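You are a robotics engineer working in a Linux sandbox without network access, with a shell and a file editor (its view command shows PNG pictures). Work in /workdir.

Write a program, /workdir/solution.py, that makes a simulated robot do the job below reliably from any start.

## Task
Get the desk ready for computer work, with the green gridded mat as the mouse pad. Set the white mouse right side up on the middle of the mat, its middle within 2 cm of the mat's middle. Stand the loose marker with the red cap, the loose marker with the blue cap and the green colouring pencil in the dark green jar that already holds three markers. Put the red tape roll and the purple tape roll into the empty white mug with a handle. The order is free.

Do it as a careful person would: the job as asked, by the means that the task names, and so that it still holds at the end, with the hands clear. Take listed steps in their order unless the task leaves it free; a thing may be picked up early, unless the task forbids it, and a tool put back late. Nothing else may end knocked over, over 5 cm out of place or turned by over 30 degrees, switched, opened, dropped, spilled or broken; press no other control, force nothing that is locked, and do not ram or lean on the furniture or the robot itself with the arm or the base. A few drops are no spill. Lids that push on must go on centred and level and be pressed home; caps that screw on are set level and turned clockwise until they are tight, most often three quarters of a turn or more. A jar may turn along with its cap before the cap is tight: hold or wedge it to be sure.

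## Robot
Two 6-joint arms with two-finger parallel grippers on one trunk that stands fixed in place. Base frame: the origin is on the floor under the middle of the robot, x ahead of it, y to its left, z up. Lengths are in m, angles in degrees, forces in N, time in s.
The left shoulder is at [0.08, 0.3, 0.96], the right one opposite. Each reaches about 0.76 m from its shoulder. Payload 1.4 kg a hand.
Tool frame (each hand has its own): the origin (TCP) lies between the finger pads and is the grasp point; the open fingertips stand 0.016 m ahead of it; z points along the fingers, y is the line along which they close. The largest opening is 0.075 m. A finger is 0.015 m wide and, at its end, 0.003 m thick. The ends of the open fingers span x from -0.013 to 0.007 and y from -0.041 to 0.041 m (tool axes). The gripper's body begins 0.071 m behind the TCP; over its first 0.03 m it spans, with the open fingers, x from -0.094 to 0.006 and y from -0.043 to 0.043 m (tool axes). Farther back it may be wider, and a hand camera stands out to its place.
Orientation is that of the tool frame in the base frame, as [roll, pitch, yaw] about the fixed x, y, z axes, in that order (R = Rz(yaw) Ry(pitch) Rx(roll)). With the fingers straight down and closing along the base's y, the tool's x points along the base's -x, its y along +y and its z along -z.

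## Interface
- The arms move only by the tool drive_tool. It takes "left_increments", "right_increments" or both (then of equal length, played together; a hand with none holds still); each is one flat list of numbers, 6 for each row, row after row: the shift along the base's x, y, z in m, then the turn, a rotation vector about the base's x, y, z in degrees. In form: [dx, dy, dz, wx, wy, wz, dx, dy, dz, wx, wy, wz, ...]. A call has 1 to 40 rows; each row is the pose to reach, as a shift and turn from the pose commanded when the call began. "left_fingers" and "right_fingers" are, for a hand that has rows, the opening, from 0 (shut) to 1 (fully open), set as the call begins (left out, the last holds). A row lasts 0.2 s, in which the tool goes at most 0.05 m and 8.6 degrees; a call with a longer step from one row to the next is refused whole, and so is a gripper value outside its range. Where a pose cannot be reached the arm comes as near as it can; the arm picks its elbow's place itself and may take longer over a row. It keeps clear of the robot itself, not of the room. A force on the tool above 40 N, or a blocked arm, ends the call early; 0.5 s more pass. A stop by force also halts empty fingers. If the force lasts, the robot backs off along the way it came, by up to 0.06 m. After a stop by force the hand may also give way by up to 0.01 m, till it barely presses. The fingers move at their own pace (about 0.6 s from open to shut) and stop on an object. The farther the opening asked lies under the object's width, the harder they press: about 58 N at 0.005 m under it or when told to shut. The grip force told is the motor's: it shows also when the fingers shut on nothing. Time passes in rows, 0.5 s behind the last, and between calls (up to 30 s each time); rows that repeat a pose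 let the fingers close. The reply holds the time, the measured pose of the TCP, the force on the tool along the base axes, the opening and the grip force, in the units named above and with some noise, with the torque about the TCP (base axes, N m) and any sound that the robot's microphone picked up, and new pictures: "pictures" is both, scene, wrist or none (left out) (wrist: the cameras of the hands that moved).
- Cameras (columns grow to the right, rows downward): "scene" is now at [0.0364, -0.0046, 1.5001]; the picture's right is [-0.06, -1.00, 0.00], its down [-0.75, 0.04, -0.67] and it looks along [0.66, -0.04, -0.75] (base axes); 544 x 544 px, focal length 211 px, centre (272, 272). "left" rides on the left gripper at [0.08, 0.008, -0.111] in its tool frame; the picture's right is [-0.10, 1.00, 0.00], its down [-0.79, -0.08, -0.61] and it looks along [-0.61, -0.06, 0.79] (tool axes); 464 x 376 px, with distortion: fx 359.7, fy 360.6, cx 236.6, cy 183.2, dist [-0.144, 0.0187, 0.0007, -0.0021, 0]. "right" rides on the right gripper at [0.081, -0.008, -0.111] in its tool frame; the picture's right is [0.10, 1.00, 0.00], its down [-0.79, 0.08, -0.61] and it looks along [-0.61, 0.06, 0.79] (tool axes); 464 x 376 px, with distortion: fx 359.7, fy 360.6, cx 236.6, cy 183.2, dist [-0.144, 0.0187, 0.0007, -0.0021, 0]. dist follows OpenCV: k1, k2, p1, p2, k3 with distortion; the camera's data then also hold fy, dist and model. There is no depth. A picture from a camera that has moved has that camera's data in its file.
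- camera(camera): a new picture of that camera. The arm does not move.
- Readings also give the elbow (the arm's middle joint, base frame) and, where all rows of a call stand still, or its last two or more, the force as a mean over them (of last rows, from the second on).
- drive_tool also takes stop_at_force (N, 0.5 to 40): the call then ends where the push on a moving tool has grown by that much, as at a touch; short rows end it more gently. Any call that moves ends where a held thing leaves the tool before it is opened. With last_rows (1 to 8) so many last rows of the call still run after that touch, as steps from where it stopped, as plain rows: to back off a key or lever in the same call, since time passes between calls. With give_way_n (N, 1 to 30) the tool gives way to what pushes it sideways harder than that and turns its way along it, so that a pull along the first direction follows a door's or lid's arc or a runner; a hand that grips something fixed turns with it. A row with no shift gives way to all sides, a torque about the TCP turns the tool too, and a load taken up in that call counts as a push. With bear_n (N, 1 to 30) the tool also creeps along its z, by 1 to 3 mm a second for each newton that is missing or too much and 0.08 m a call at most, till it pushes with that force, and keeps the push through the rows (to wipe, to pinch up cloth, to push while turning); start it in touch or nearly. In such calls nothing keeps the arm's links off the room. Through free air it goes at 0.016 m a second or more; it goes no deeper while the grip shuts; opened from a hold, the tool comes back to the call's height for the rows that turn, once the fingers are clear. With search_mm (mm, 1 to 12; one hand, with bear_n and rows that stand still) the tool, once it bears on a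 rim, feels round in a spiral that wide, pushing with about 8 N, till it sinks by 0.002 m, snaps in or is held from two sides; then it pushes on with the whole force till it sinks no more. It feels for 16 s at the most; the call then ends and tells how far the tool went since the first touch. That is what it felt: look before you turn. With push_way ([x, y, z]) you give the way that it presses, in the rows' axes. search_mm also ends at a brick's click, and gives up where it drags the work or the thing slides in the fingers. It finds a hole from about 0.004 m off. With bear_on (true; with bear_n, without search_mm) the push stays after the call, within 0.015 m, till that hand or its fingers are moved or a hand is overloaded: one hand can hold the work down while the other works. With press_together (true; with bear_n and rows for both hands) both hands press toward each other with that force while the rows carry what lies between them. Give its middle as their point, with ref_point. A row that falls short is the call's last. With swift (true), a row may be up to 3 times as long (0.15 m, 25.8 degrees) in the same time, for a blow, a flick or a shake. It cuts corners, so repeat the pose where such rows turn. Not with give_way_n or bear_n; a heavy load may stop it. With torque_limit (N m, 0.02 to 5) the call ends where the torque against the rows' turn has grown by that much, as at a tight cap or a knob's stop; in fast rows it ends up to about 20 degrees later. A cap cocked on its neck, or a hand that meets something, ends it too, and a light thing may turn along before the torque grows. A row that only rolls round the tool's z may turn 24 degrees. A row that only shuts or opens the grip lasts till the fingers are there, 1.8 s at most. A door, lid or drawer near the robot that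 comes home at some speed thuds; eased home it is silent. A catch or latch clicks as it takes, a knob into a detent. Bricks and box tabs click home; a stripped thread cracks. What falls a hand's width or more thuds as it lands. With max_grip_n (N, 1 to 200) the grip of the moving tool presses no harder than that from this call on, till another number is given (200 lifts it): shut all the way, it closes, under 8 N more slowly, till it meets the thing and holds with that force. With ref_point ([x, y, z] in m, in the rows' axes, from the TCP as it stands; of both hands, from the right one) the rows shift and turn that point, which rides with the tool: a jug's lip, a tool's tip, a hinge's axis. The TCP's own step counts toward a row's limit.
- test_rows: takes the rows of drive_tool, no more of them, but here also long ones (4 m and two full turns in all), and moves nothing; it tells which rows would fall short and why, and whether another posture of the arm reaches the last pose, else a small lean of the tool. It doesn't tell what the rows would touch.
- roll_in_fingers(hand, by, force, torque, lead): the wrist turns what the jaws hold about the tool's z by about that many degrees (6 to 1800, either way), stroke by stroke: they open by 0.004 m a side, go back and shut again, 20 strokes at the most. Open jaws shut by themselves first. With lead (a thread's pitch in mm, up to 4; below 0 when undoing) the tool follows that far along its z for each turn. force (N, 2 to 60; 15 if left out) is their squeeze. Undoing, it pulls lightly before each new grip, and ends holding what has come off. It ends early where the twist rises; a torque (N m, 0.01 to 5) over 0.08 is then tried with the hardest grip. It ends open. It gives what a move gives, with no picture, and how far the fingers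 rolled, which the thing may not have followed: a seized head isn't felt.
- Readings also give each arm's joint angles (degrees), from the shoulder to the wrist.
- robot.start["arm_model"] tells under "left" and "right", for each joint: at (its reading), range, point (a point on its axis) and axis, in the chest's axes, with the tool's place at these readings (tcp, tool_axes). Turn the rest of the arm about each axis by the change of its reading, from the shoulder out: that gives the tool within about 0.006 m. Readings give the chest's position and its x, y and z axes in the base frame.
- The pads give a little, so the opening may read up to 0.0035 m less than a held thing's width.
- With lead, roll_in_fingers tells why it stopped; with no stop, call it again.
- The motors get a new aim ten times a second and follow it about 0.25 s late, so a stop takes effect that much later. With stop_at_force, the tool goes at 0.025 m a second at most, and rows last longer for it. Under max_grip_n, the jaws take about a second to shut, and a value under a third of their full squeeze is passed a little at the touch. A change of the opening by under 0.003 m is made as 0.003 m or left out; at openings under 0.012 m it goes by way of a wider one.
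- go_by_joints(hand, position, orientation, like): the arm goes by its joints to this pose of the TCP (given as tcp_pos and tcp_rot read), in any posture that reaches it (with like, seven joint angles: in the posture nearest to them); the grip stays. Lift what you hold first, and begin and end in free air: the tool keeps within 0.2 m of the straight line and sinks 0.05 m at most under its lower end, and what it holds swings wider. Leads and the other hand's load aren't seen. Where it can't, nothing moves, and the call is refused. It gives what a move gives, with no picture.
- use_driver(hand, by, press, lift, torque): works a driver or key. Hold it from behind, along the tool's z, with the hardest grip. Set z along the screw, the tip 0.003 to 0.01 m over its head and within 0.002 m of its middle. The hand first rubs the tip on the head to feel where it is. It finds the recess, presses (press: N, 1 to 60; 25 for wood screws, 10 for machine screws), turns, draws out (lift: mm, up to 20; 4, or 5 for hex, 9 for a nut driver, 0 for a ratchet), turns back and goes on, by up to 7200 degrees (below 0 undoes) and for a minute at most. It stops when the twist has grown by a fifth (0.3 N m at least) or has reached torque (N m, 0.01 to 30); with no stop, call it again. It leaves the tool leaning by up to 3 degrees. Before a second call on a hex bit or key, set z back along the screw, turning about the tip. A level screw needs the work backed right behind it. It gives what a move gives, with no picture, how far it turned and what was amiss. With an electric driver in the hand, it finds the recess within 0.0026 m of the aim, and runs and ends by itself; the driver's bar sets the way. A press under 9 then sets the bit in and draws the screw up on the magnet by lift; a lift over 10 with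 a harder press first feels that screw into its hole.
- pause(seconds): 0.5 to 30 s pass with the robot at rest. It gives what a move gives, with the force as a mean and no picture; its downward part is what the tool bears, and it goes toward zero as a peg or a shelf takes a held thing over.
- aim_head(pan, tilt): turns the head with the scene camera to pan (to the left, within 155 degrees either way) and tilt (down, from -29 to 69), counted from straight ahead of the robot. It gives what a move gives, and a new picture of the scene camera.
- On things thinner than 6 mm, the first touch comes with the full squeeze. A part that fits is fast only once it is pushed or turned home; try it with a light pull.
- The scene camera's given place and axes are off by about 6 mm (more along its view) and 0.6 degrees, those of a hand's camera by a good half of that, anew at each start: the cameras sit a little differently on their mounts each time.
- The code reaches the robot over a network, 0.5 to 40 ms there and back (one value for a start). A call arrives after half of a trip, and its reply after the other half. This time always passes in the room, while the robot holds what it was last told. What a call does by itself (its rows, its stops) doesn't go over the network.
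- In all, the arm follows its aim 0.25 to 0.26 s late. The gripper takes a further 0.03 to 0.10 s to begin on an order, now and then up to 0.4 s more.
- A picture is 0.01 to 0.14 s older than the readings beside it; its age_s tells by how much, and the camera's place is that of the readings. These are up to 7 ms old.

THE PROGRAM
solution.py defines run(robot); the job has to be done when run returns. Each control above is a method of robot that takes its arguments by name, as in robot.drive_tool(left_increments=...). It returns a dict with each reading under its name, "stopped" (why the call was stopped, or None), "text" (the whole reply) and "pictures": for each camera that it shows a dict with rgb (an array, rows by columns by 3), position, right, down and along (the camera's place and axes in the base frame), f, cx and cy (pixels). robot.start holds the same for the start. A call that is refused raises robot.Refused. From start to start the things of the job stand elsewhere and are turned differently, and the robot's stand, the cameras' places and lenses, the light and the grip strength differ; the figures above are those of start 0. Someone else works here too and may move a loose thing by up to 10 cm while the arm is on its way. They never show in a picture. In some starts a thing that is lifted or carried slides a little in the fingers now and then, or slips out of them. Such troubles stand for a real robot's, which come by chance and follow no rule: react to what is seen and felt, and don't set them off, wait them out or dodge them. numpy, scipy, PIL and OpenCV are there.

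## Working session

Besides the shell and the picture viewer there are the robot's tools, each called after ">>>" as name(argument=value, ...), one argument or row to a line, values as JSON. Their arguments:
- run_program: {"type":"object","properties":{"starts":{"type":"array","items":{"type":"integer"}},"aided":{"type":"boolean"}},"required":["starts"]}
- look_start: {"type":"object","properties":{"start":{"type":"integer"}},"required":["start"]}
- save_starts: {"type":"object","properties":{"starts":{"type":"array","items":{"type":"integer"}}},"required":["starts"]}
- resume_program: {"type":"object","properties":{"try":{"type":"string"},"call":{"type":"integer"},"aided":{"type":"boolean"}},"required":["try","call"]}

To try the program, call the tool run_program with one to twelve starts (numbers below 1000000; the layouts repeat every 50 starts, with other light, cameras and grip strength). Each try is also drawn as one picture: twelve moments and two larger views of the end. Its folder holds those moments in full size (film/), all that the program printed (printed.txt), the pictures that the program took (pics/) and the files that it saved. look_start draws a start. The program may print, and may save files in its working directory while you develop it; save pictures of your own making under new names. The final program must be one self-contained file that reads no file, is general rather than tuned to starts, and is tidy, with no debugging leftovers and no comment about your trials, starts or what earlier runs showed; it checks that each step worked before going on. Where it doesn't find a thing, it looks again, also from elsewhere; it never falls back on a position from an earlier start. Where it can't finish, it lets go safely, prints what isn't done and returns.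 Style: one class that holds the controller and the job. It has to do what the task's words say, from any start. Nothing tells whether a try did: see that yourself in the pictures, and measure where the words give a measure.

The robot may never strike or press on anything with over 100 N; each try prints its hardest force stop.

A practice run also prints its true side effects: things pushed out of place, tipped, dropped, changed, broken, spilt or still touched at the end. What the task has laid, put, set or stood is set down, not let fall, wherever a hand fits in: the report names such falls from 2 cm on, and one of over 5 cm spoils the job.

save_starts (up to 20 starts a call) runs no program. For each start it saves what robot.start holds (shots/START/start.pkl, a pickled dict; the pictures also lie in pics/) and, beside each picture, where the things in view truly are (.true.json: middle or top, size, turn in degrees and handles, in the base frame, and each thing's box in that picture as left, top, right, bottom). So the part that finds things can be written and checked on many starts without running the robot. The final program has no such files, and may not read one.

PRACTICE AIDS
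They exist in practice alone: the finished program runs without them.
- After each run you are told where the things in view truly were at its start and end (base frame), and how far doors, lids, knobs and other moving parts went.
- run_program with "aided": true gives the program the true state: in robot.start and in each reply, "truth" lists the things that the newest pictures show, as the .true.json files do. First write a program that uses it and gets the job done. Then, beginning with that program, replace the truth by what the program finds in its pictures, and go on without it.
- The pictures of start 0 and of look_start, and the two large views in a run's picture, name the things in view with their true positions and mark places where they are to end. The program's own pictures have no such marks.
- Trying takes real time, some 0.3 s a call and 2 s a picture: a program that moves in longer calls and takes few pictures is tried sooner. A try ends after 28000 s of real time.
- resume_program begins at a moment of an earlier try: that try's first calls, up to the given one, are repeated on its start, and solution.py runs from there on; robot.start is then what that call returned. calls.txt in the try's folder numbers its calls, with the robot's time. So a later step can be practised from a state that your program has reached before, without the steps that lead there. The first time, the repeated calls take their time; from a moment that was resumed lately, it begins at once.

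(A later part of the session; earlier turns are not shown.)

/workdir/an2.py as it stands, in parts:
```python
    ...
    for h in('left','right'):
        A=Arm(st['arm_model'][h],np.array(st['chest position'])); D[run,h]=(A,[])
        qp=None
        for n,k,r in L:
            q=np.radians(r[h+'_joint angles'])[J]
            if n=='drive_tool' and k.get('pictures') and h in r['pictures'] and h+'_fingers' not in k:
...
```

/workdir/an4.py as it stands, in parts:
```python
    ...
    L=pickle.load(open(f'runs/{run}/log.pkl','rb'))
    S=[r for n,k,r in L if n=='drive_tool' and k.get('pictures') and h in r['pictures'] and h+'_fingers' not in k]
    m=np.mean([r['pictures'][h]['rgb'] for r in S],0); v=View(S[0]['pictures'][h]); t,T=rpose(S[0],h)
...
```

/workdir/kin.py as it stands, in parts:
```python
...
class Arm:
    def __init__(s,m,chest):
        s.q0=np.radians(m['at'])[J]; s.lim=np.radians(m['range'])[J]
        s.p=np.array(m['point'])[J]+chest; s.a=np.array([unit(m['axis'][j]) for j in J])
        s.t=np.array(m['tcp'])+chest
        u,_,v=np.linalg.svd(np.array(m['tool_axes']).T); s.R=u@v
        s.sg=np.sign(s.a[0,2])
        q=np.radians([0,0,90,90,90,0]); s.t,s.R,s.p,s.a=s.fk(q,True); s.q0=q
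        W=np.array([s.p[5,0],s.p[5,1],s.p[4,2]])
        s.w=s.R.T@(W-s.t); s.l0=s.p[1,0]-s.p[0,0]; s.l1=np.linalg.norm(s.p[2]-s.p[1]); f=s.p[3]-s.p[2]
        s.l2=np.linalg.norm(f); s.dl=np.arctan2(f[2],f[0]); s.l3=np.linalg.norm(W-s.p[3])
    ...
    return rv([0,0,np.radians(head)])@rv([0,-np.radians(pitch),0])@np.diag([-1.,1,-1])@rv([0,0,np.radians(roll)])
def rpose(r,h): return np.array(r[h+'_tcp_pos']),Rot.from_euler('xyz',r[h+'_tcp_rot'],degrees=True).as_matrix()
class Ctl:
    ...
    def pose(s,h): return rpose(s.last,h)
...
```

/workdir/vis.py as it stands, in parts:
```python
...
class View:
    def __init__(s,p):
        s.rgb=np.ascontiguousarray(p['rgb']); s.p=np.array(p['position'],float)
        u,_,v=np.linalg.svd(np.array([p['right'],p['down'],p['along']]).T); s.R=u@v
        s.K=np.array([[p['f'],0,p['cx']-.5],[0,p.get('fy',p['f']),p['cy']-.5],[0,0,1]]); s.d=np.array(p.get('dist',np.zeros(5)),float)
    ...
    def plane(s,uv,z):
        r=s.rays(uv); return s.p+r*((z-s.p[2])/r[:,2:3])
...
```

```bash
mkdir -p /workdir/src && cd /workdir && cat > src/a_geometry.py <<'E'
"""Get the desk ready: tape rolls into the mug, pens into the jar, mouse onto the mat.

The gridded mat doubles as a calibration target: the head camera and both arms are
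measured against it first, so that all later poses are true poses in the base frame.
"""
from types import SimpleNamespace as Record

import cv2
import numpy as np
from scipy import ndimage
from scipy.optimize import least_squares
from scipy.spatial.transform import Rotation

DESK = 0.75
MAT_TOP = DESK + 0.002
MAT_HALF = np.array([0.13, 0.095])
GRID = 0.02

UP = np.array([0.0, 0.0, 1.0])
MOVING_JOINTS = [0, 1, 3, 4, 5, 6]
FULL_OPENING = 0.075
# Friction lets a joint rest this far behind its command.
JOINT_DRAG = np.radians([0.25, 0.7, 0.45, 0.3, 0.35, 0.3])
# Spread of an arm's errors: joint zeros, place and turn of its base, and of its camera.
ERROR_SPREAD = np.r_[np.radians([1, 1, 1, 2.5, 2.5, 2.5]), [0.005] * 3, np.radians([0.7] * 3),
                     [0.004] * 3, np.radians([0.35] * 3)]
# Two edges of an open finger in the tool frame, as the hand camera sees them.
FINGER_EDGES = (
    np.array([[6, 40.9, 13], [6, 43.6, -2], [6, 45.2, -11], [6, 48.5, -20], [6, 56.8, -40]]) / 1000,
    np.array([[4, 37.5, 13], [-4, 37.5, 12.5], [-9, 37.6, 7], [-19, 38, -7], [-28, 38.3, -19]]) / 1000)


# ---------------------------------------------------------------- geometry

def unit(v):
    v = np.asarray(v, float)
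    return v / np.maximum(np.linalg.norm(v, axis=-1, keepdims=True), 1e-12)


def length(v):
    return np.linalg.norm(v, axis=-1)


def turn(vector):
    """Rotation matrices of rotation vectors."""
    vector = np.asarray(vector, float)
    return Rotation.from_rotvec(vector.reshape(-1, 3).copy()).as_matrix().reshape(vector.shape + (3,))


def turn_vector(matrix):
    return Rotation.from_matrix(matrix).as_rotvec()


def about(axis, angle):
    return turn(np.multiply.outer(angle, np.eye(3)["xyz".index(axis)]))


def apply(matrix, v):
    return np.einsum("...ij,...j->...i", matrix, v)


def level(angle):
    """Horizontal unit vectors with these headings."""
    return np.stack([np.cos(angle), np.sin(angle), np.zeros(np.shape(angle))], -1)


def heading(v):
    return np.arctan2(v[..., 1], v[..., 0])


def at_height(point, z):
    return np.asarray(point, float)[..., :2] @ np.eye(3)[:2] + np.multiply.outer(z, UP)


def combinations(*ranges):
    return np.stack(np.meshgrid(*ranges, indexing="ij"), -1).reshape(-1, len(ranges))


def tool_axes(azimuth, lean=0.0, side=0.0, roll=0.0):
    """Fingers down, then leant ahead and to the left of an azimuth and rolled."""
    return (about("z", azimuth) @ about("y", -np.asarray(lean)) @ about("x", side)
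            @ np.diag([-1.0, 1.0, -1.0]) @ about("z", roll))


# ---------------------------------------------------------------- arms

def read_pose(reply, hand):
    axes = Rotation.from_euler("xyz", reply[hand + "_tcp_rot"], degrees=True).as_matrix()
    return np.array(reply[hand + "_tcp_pos"]), axes


def read_joints(reply, hand):
    return np.radians(reply[hand + "_joint angles"])[MOVING_JOINTS]


def make_arm(start, hand):
    """Link lengths, joint ranges and camera mount of one arm."""
    model = start["arm_model"][hand]
    chest = np.array(start["chest position"])
    at = np.radians(model["at"])[MOVING_JOINTS]
    point = np.array(model["point"])[MOVING_JOINTS] + chest
    axis = unit(np.array(model["axis"])[MOVING_JOINTS])
    wrist = point[5] + axis[5] * ((point[4] - point[5]) @ axis[5])
    upper, fore = point[2] - point[1], point[3] - point[2]
    place, axes = read_pose(start, hand)
    camera = make_view(start["pictures"][hand])
    return Record(
        hand=hand, sign=np.sign(axis[0, 2]), base=at_height(point[0], point[1, 2]),
        links=(length((point[1] - point[0])[:2]), length(upper), length(fore), length(wrist - point[3])),
        crook=at[2] - np.arccos(unit(upper) @ unit(fore)),
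        wrist=np.array(model["tool_axes"]) @ (wrist - chest - model["tcp"]),
        limits=np.radians(model["range"])[MOVING_JOINTS],
        eye=axes.T @ (camera.place - place), eye_axes=axes.T @ camera.axes, lens=camera,
        error=np.zeros(18), command=(place, axes), aim=read_joints(start, hand), lead=np.zeros(6),
        opening=FULL_OPENING)


def forward(arm, q):
    """Tool pose as the motors would read it at these joint angles."""
    q = np.moveaxis(np.asarray(q), -1, 0)
    azimuth, lean, fore = arm.sign * q[0], np.pi - q[1] - q[2] - q[3], q[1] + q[2] - arm.crook
    axes = tool_axes(azimuth, lean, arm.sign * (np.pi / 2 - q[4]), arm.sign * q[5])
    shoulder, upper, lower, hand = arm.links
    out = shoulder + upper * np.sin(q[1]) + lower * np.sin(fore) + hand * np.sin(lean)
    rise = upper * np.cos(q[1]) + lower * np.cos(fore) - hand * np.cos(lean)
    return arm.base + at_height(level(azimuth) * out[..., None], rise) - axes @ arm.wrist, axes


def inverse(arm, place, axes):
    """Joint angles that read as this tool pose; NaN where it is too far."""
    wrist = place + axes @ arm.wrist - arm.base
    azimuth = heading(wrist)
    local = about("z", -azimuth) @ axes
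    lean = np.arctan2(local[..., 0, 2], -local[..., 2, 2])
    side = np.arcsin(np.clip(local[..., 1, 2], -1, 1))
    rest = about("x", -side) @ about("y", lean) @ local
    roll = np.arctan2(rest[..., 1, 0], -rest[..., 0, 0])
    shoulder, upper, lower, hand = arm.links
    out = length(wrist[..., :2]) - shoulder - hand * np.sin(lean)
    rise = wrist[..., 2] + hand * np.cos(lean)
    cosine = (out ** 2 + rise ** 2 - upper ** 2 - lower ** 2) / (2 * upper * lower)
    bend = np.arccos(np.where(np.abs(cosine) <= 1, cosine, np.nan))
    lift = np.arctan2(out, rise) - np.arctan2(lower * np.sin(bend), upper + lower * cosine)
    elbow = bend + arm.crook
    return np.stack([arm.sign * azimuth, lift, elbow, np.pi - lean - lift - elbow,
                     np.pi / 2 - arm.sign * side, arm.sign * roll], -1)


def true_pose(arm, q, error=None):
    """Where the tool truly is at these joint readings."""
    error = arm.error if error is None else error
    place, axes = forward(arm, q + error[:6])
    tilt = turn(error[9:12])
    return arm.base + error[6:9] + apply(tilt, place - arm.base), tilt @ axes


def joints_for(arm, place, axes):
    """Joint readings at which the tool truly has this pose."""
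    back = turn(-arm.error[9:12])
    place = arm.base + apply(back, place - arm.base - arm.error[6:9])
    return inverse(arm, place, back @ axes) - arm.error[:6]


def eye_pose(arm, q, error=None):
    """Where the hand camera truly is at these joint readings."""
    error = arm.error if error is None else error
    place, axes = true_pose(arm, q, error)
    return place + axes @ (arm.eye + error[12:15]), axes @ turn(error[15:]) @ arm.eye_axes


def joint_room(arm, q):
    """Least angle left to a joint's end or to the stretched elbow; negative if out of reach."""
    room = np.minimum(q - arm.limits[:, 0], arm.limits[:, 1] - q).min(-1)
    return np.nan_to_num(np.minimum(room, q[..., 2] - arm.crook - np.radians(10)), nan=-1.0)


# ---------------------------------------------------------------- cameras

def make_view(picture):
    u, _, vt = np.linalg.svd(np.array([picture["right"], picture["down"], picture["along"]]).T)
    return Record(rgb=np.asarray(picture["rgb"], np.float32), place=np.array(picture["position"], float),
                  axes=u @ vt, focus=np.array([picture["f"], picture.get("fy", picture["f"])]),
                  centre=np.array([picture["cx"], picture["cy"]]) - 0.5,
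                  dist=np.array(picture.get("dist", np.zeros(5)), float))


def changed(record, **fields):
    return Record(**{**vars(record), **fields})


def project(view, points):
    """Pixels (column, row) of points."""
    local = (points - view.place) @ view.axes
    depth = np.maximum(local[..., 2], 1e-3)
    x, y = local[..., 0] / depth, local[..., 1] / depth
    k1, k2, p1, p2, k3 = view.dist
    r2 = np.minimum(x * x + y * y, 2.0)
    gain = 1 + r2 * (k1 + r2 * (k2 + r2 * k3)) + 2 * np.clip(p1 * y + p2 * x, -0.1, 0.1)
    return np.stack([x * gain + p2 * r2, y * gain + p1 * r2], -1) * view.focus + view.centre


def sight(view, pixels):
    """Lines of sight through pixels, in the camera's own axes."""
    flat = ((np.asarray(pixels, float) - view.centre) / view.focus).reshape(-1, 1, 2)
    flat = cv2.undistortPoints(flat, np.eye(3), view.dist).reshape(-1, 2)
    return np.c_[flat, np.ones(len(flat))]


def on_plane(view, pixels, z):
    rays = sight(view, pixels) @ view.axes.T
    return view.place + rays * (z - view.place[2]) / np.minimum(rays[:, 2:], -1e-6)


def sample(image, pixels, outside=np.nan):
    """Interpolated values of a picture of one or more channels."""
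    if image.ndim == 3:
        return np.stack([sample(image[..., k], pixels, outside) for k in range(image.shape[2])], -1)
    return ndimage.map_coordinates(image, [pixels[..., 1], pixels[..., 0]], np.float32, order=1, cval=outside)


def blur(image, sigma):
    return cv2.GaussianBlur(np.asarray(image, np.float32), (0, 0), sigma)


def ramp(value, low, high):
    return np.clip((value - low) / (high - low), 0, 1)


E
cat > src/b_calibration.py <<'E'
# ---------------------------------------------------------------- calibration

def mat_colour(rgb):
    r, g, b = np.moveaxis(rgb + 4.0, -1, 0)
    return ramp(r / g, 0.8, 0.65) * ramp(b / r, 0.85, 1.05) * ramp(b / g, 1.0, 0.9)


def find_mat(view):
    """Rough middle and turn of the mat in a head picture, or None."""
    cell, reach = 0.005, 0.9
    ticks = np.arange(-reach, reach + cell / 2, cell)
    ground = at_height(combinations(ticks, ticks), MAT_TOP).reshape(len(ticks), len(ticks), 3)
    green = sample(mat_colour(blur(view.rgb, 0.8)), project(view, ground), 0.0)
    rough = ground.reshape(-1, 3)[np.argmax(blur(green, 0.06 / cell))]
    ticks = np.arange(-0.26, 0.26, cell)
    patch = at_height(combinations(ticks, ticks), 0.0).reshape(len(ticks), len(ticks), 3)
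    size = np.round(2 * MAT_HALF / cell).astype(int)
    best = (0.0, None)
    for yaw in np.radians(np.arange(0, 180, 2)):
        points = rough + patch @ about("z", yaw).T
        cover = ndimage.uniform_filter(sample(green, (points[..., 1::-1] + reach) / cell, 0.0), size)
        if cover.max() > best[0]:
            best = (cover.max(), np.r_[points.reshape(-1, 3)[np.argmax(cover), :2], yaw])
    return best[1] if best[0] > 0.6 else None


def mat_border(view, mat):
    """Pixels on the mat's border, with the outward normal (mat axes) of the side of each."""
    normals = np.repeat([[1, 0], [-1, 0], [0, 1], [0, -1]], 40, 0)
    local = (normals + np.tile(np.linspace(-0.92, 0.92, 40), 4)[:, None] * normals[:, ::-1]) * MAT_HALF
    offsets = np.linspace(-0.02, 0.02, 41)

    def pixels(points):
        return project(view, at_height(mat, MAT_TOP) + at_height(points, 0.0) @ about("z", mat[2]).T)

    rgb = sample(view.rgb, pixels(local[:, None] + offsets[:, None] * normals[:, None]), 0.0)
    green = mat_colour(rgb)
    slope = np.maximum(ndimage.gaussian_filter1d(rgb[..., 0], 2.0, order=1), 0) ** 4 + 1e-9
    clean = (green[:, :8].mean(1) > 0.7) & (green[:, -8:].mean(1) < 0.1) & (slope.max(1) > 5 ** 4)
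    shift = slope @ offsets / slope.sum(1)
    return pixels(local + shift[:, None] * normals)[clean], normals[clean]


def corrected_head(view, error):
    return changed(view, place=view.place + view.axes @ error[:3], axes=view.axes @ turn(error[3:6]))


def fit_mat(views, mat, spread=1.0):
    """Mat (x, y, yaw) and mounting error of the head camera that best explain the views."""
    prior = np.r_[np.r_[0.005, 0.005, 0.01, np.radians([0.5] * 3)] * spread, 0.0007]
    x = np.r_[mat, np.zeros(7)]

    def misfit(x, borders):
        parts = [x[3:]]
        for view, (pixels, normals) in borders:
            points = on_plane(corrected_head(view, x[3:] * prior), pixels, MAT_TOP)
            local = ((points - at_height(x, 0.0)) @ about("z", x[2]))[:, :2]
            gap = ((local * normals).sum(1) - np.abs(normals) @ MAT_HALF - x[9] * prior[6]) / 0.0015
            parts.append(gap / (1 + gap ** 2) ** 0.35)
        return np.concatenate(parts)

    for _ in range(3):
        borders = [(view, mat_border(corrected_head(view, x[3:] * prior), x[:3])) for view in views]
        borders = [border for border in borders if len(border[1][0])]
        x = least_squares(misfit, x, args=(borders,), x_scale="jac").x
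    return x[:3], (x[3:] * prior)[:6]


def grid_lines(view):
    """Lines of sight to points on the mat's grid lines, and the normal of each line's plane."""
    green = (mat_colour(blur(view.rgb, 1.5)) > 0.3).astype(np.uint8)
    green = cv2.erode(cv2.morphologyEx(green, cv2.MORPH_CLOSE, np.ones((5, 5))), np.ones((7, 7))) > 0
    grey = np.log(view.rgb.mean(2) + 10)
    gx, gy, xx, yy, xy = (ndimage.gaussian_filter(grey, 1.3, order=order)
                          for order in ((0, 1), (1, 0), (0, 2), (2, 0), (1, 1)))
    spread = np.hypot((xx - yy) / 2, xy)
    across, along = (xx + yy) / 2 - spread, (xx + yy) / 2 + spread
    normal = level(0.5 * np.arctan2(-2 * xy, yy - xx))[..., :2]
    shift = -(gx * normal[..., 0] + gy * normal[..., 1]) / np.minimum(across, -1e-9)
    ridge = green & (across < -0.012) & (np.abs(along) < -0.3 * across) & (np.abs(shift) < 0.5)
    if ridge.sum() < 300:
        return None
    pixels = np.argwhere(ridge)[:, ::-1] + normal[ridge] * shift[ridge][:, None]
    rays = sight(view, pixels)
    return rays, unit(np.cross(rays, sight(view, pixels + normal[ridge][:, ::-1] * [1, -1])))


def pose_from_grid(view, mat):
    """True place and axes of a hand camera that sees the mat's grid, or None."""
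    lines = grid_lines(view)
    if lines is None:
        return None
    rays, planes = lines
    middle, mat_axes = at_height(mat, MAT_TOP), about("z", mat[2])

    # The two directions of the lines give the turn.
    axes = mat_axes.T @ view.axes
    for scale in (0.15, 0.1, 0.07, 0.05, 0.04, 0.04):
        normals = planes @ axes.T
        runs = np.argmin(np.abs(normals[:, :2]), 1)
        skew = normals[np.arange(len(runs)), runs]
        slope = np.cross(normals, np.eye(3)[runs])
        weighted = slope / (1 + (skew[:, None] / scale) ** 2) ** 2
        axes = turn(-np.linalg.solve(weighted.T @ slope + 0.01 * np.eye(3), weighted.T @ skew)) @ axes
    rays, across = rays[np.abs(skew) < 0.08], 1 - runs[np.abs(skew) < 0.08]

    def phases(place, axes):
        down = rays @ axes.T
        hits = place[:2] - down[:, :2] * place[2] / down[:, 2:] - [0, GRID / 2]
        return np.exp(2j * np.pi * hits[np.arange(len(hits)), across] / GRID)

    def misfit(x):
        return np.angle(phases(x[:3], turn(x[3:]) @ axes))

    # Their spacing gives the height, their phase the place within one square.
    pivot = np.array([0.0, 0.0, 0.14])
    place = mat_axes.T @ (view.place + view.axes @ pivot - middle) - axes @ pivot
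    rises = np.arange(-0.025, 0.025, 0.002)
    sums = np.array([phases(place + rise * UP, axes) @ np.eye(2)[across] for rise in rises])
    best = np.argmax(np.abs(sums).sum(1))
    x = np.r_[place + np.r_[-np.angle(sums[best]) * GRID / (2 * np.pi), rises[best]], 0, 0, 0]
    for scale in (0.5, 0.1):
        x = least_squares(misfit, x, loss="cauchy", f_scale=scale).x
    if np.mean(np.abs(misfit(x)) < 0.2) < 0.65:
        return None

    # The mat's outline tells which square.
    pixels = combinations(np.arange(2, view.rgb.shape[1], 4), np.arange(2, view.rgb.shape[0], 4))
    rgb = sample(blur(view.rgb, 1.5), pixels)
    vote = np.where(mat_colour(rgb) > 0.3, 1.0, -1.0 * (rgb.max(1) > 110))
    hits = on_plane(changed(view, place=x[:3], axes=turn(x[3:]) @ axes), pixels, 0.0)[:, :2]
    squares = max(combinations(range(-2, 3), range(-2, 3)),
                  key=lambda n: vote @ (np.abs(hits + n * GRID) < MAT_HALF).all(1) - 3 * n @ n)
    return middle + mat_axes @ (x[:3] + at_height(squares * GRID, 0.0)), mat_axes @ turn(x[3:]) @ axes


def finger_outline():
    """Points on the edges of the open fingers, and the edges' direction there."""
    share = np.linspace(0.08, 0.92, 6)[:, None, None]
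    edges = [edge * [1, side, 1] for edge in FINGER_EDGES for side in (1, -1)]
    points = [(edge[:-1] + share * np.diff(edge, axis=0)).reshape(-1, 3) for edge in edges]
    ways = [np.tile(unit(np.diff(edge, axis=0)), (len(share), 1)) for edge in edges]
    return np.concatenate(points), np.concatenate(ways)


def eye_shift(arm, rgb):
    """How far the hand camera sits from its given place, going by the open fingers' outline."""
    points, ways = finger_outline()
    view = changed(arm.lens, place=arm.eye, axes=arm.eye_axes)
    normals = unit(project(view, points + 0.001 * ways) - project(view, points))[:, ::-1] * [1, -1]
    green = np.log(rgb[..., 1] + 30)
    shift = np.zeros(3)
    for step, sigma in ((0.0016, 3.0), (0.0005, 1.5), (0.00015, 1.0)):
        slope = np.dstack([ndimage.gaussian_filter(green, sigma, order=order) for order in ((0, 1), (1, 0))])
        trials = shift + combinations(*[np.arange(-7, 8) * step] * 3)
        across = (sample(slope, project(view, points - trials[:, None]), 0.0) * normals).sum(-1)
        shift = trials[np.argmax(np.sqrt(np.abs(across)).sum(1))]
    return shift


def fit_arm(arm, sightings, shift=None):
    """Errors of an arm from (joint readings, true camera place, true camera axes) triples."""
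    q, places, axes = (np.array(column) for column in zip(*sightings))

    def misfit(x):
        error = x * ERROR_SPREAD
        place, turned = eye_pose(arm, q, error)
        twist = turn_vector(turned @ axes.transpose(0, 2, 1))
        gap = np.c_[(place - places + (turned - axes) @ [0, 0, 0.2]) / 0.0006, twist / 0.002].ravel()
        parts = [gap / (1 + (gap / 2.5) ** 2) ** 0.35, x]
        if shift is not None:
            parts.append((turn(-error[15:]) @ (arm.eye + error[12:15]) - arm.eye - shift) / 0.0004)
        return np.concatenate(parts)

    return least_squares(misfit, arm.error / ERROR_SPREAD).x * ERROR_SPREAD


E
cat > dev.py <<'E'
import glob,pickle,json,sys,time
exec(''.join(open(f).read() for f in sorted(glob.glob('/workdir/src/*.py'))))
np.set_printoptions(precision=2,suppress=True,linewidth=200)
def truth(s):
    seen={}
    for c in ('scene','left','right'):
        for t in json.load(open(f'/workdir/shots/{s}/pics/000_{c}.true.json'))['things']: seen[(t['name'],tuple(t['centre']))]=t
    return list(seen.values())
def shot(s): return pickle.load(open(f'/workdir/shots/{s}/start.pkl','rb'))
def log(run): return pickle.load(open(f'/workdir/runs/{run}/log.pkl','rb'))
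def sheet(ims,n=3,name='/workdir/v/a.png'):
    ims=[np.clip(i,0,255).astype('u1') for i in ims]; ims=[np.dstack([i]*3) if i.ndim==2 else i for i in ims]
    ims=[i if i.shape==ims[0].shape else cv2.resize(i,ims[0].shape[1::-1]) for i in ims]
    while len(ims)%n: ims.append(ims[0]*0)
    cv2.imwrite(name,np.vstack([np.hstack(ims[i:i+n]) for i in range(0,len(ims),n)])[...,::-1])
E
cat > an5.py <<'E'
import dev
from dev import *
# learn the finger edge model so that the mean camera shift over all shots is zero
data=[]
for s in range(36):
    st=shot(s)
    for h in('left','right'):
        a=make_arm(st,h); g=np.log(a.lens.rgb[...,1]+30)
        data.append((a,np.dstack([ndimage.gaussian_filter(g,1.2,order=o) for o in((0,1),(1,0))])))
from scipy.optimize import minimize
for it in range(4):
    S=np.array([eye_shift(a,a.lens.rgb) for a,_ in data]); print('mean',S.mean(0)*1000,'L',S[::2].mean(0)*1000,'R',S[1::2].mean(0)*1000,'std',S.std(0)*1000,np.abs(S).max(0)*1000)
    E0=np.array(dev.FINGER_EDGES); m=S.mean(0)*[1,0,1]; S-=m; E0=E0-m
    def f(x):
        dev.FINGER_EDGES=tuple(E0+x.reshape(2,5,3)/1000); P,W=dev.finger_outline(); c=0
        for (a,sl),sh in zip(data,S):
            v=changed(a.lens,place=a.eye+sh,axes=a.eye_axes); u=project(v,P); n=unit(project(v,P+.001*W)-u)[:,::-1]*[1,-1]
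            c+=np.sqrt(np.abs((sample(sl,u,0.).astype(float)*n).sum(-1))).mean()
        return -c+0.003*x@x
    r=minimize(f,np.zeros(30),method='L-BFGS-B',options=dict(eps=.02,maxiter=15)); print(f(np.zeros(30)),f(r.x))
print(np.round(np.array(dev.FINGER_EDGES)*1000,1).tolist())
print(np.std([a.eye for a,_ in data[::2]],0)*1000)
E
time python3 an5.py
```

```text
mean [ 0.4  -0.13 -3.56] L [ 0.56 -0.16 -3.89] R [ 0.25 -0.1  -3.23] std [3.31 2.12 3.58] [10.25  6.4  12.6 ]
-32.658042220685715 -34.37752778180569
mean [-0.  -0.1  0. ] L [ 0.18 -0.13 -0.41] R [-0.19 -0.07  0.42] std [3.29 2.11 3.58] [10.7   6.25  9.2 ]
-34.47071645834332 -34.50727177499924
mean [-0.01 -0.1   0.03] L [ 0.17 -0.14 -0.39] R [-0.18 -0.05  0.44] std [3.28 2.1  3.57] [10.55  6.25  8.75]
-34.53090524571634 -34.53665537443937
mean [-0.   -0.1   0.01] L [ 0.17 -0.15 -0.39] R [-0.18 -0.05  0.4 ] std [3.29 2.1  3.58] [10.55  6.25  8.75]
-34.54629096394898 -34.56729858862051
[[[6.2, 40.6, 16.1], [6.9, 42.5, 2.1], [6.1, 45.1, -9.3], [6.8, 46.8, -15.8], [5.9, 56.8, -37.1]], [[5.2, 37.9, 16.4], [-4.2, 37.6, 15.1], [-7.1, 37.4, 11.5], [-21.9, 37.8, -4.8], [-29.7, 38.3, -14.1]]]
[0.62 0.75 0.14]
real	1m36.556s
user	1m22.793s
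sys	0m8.798s
```

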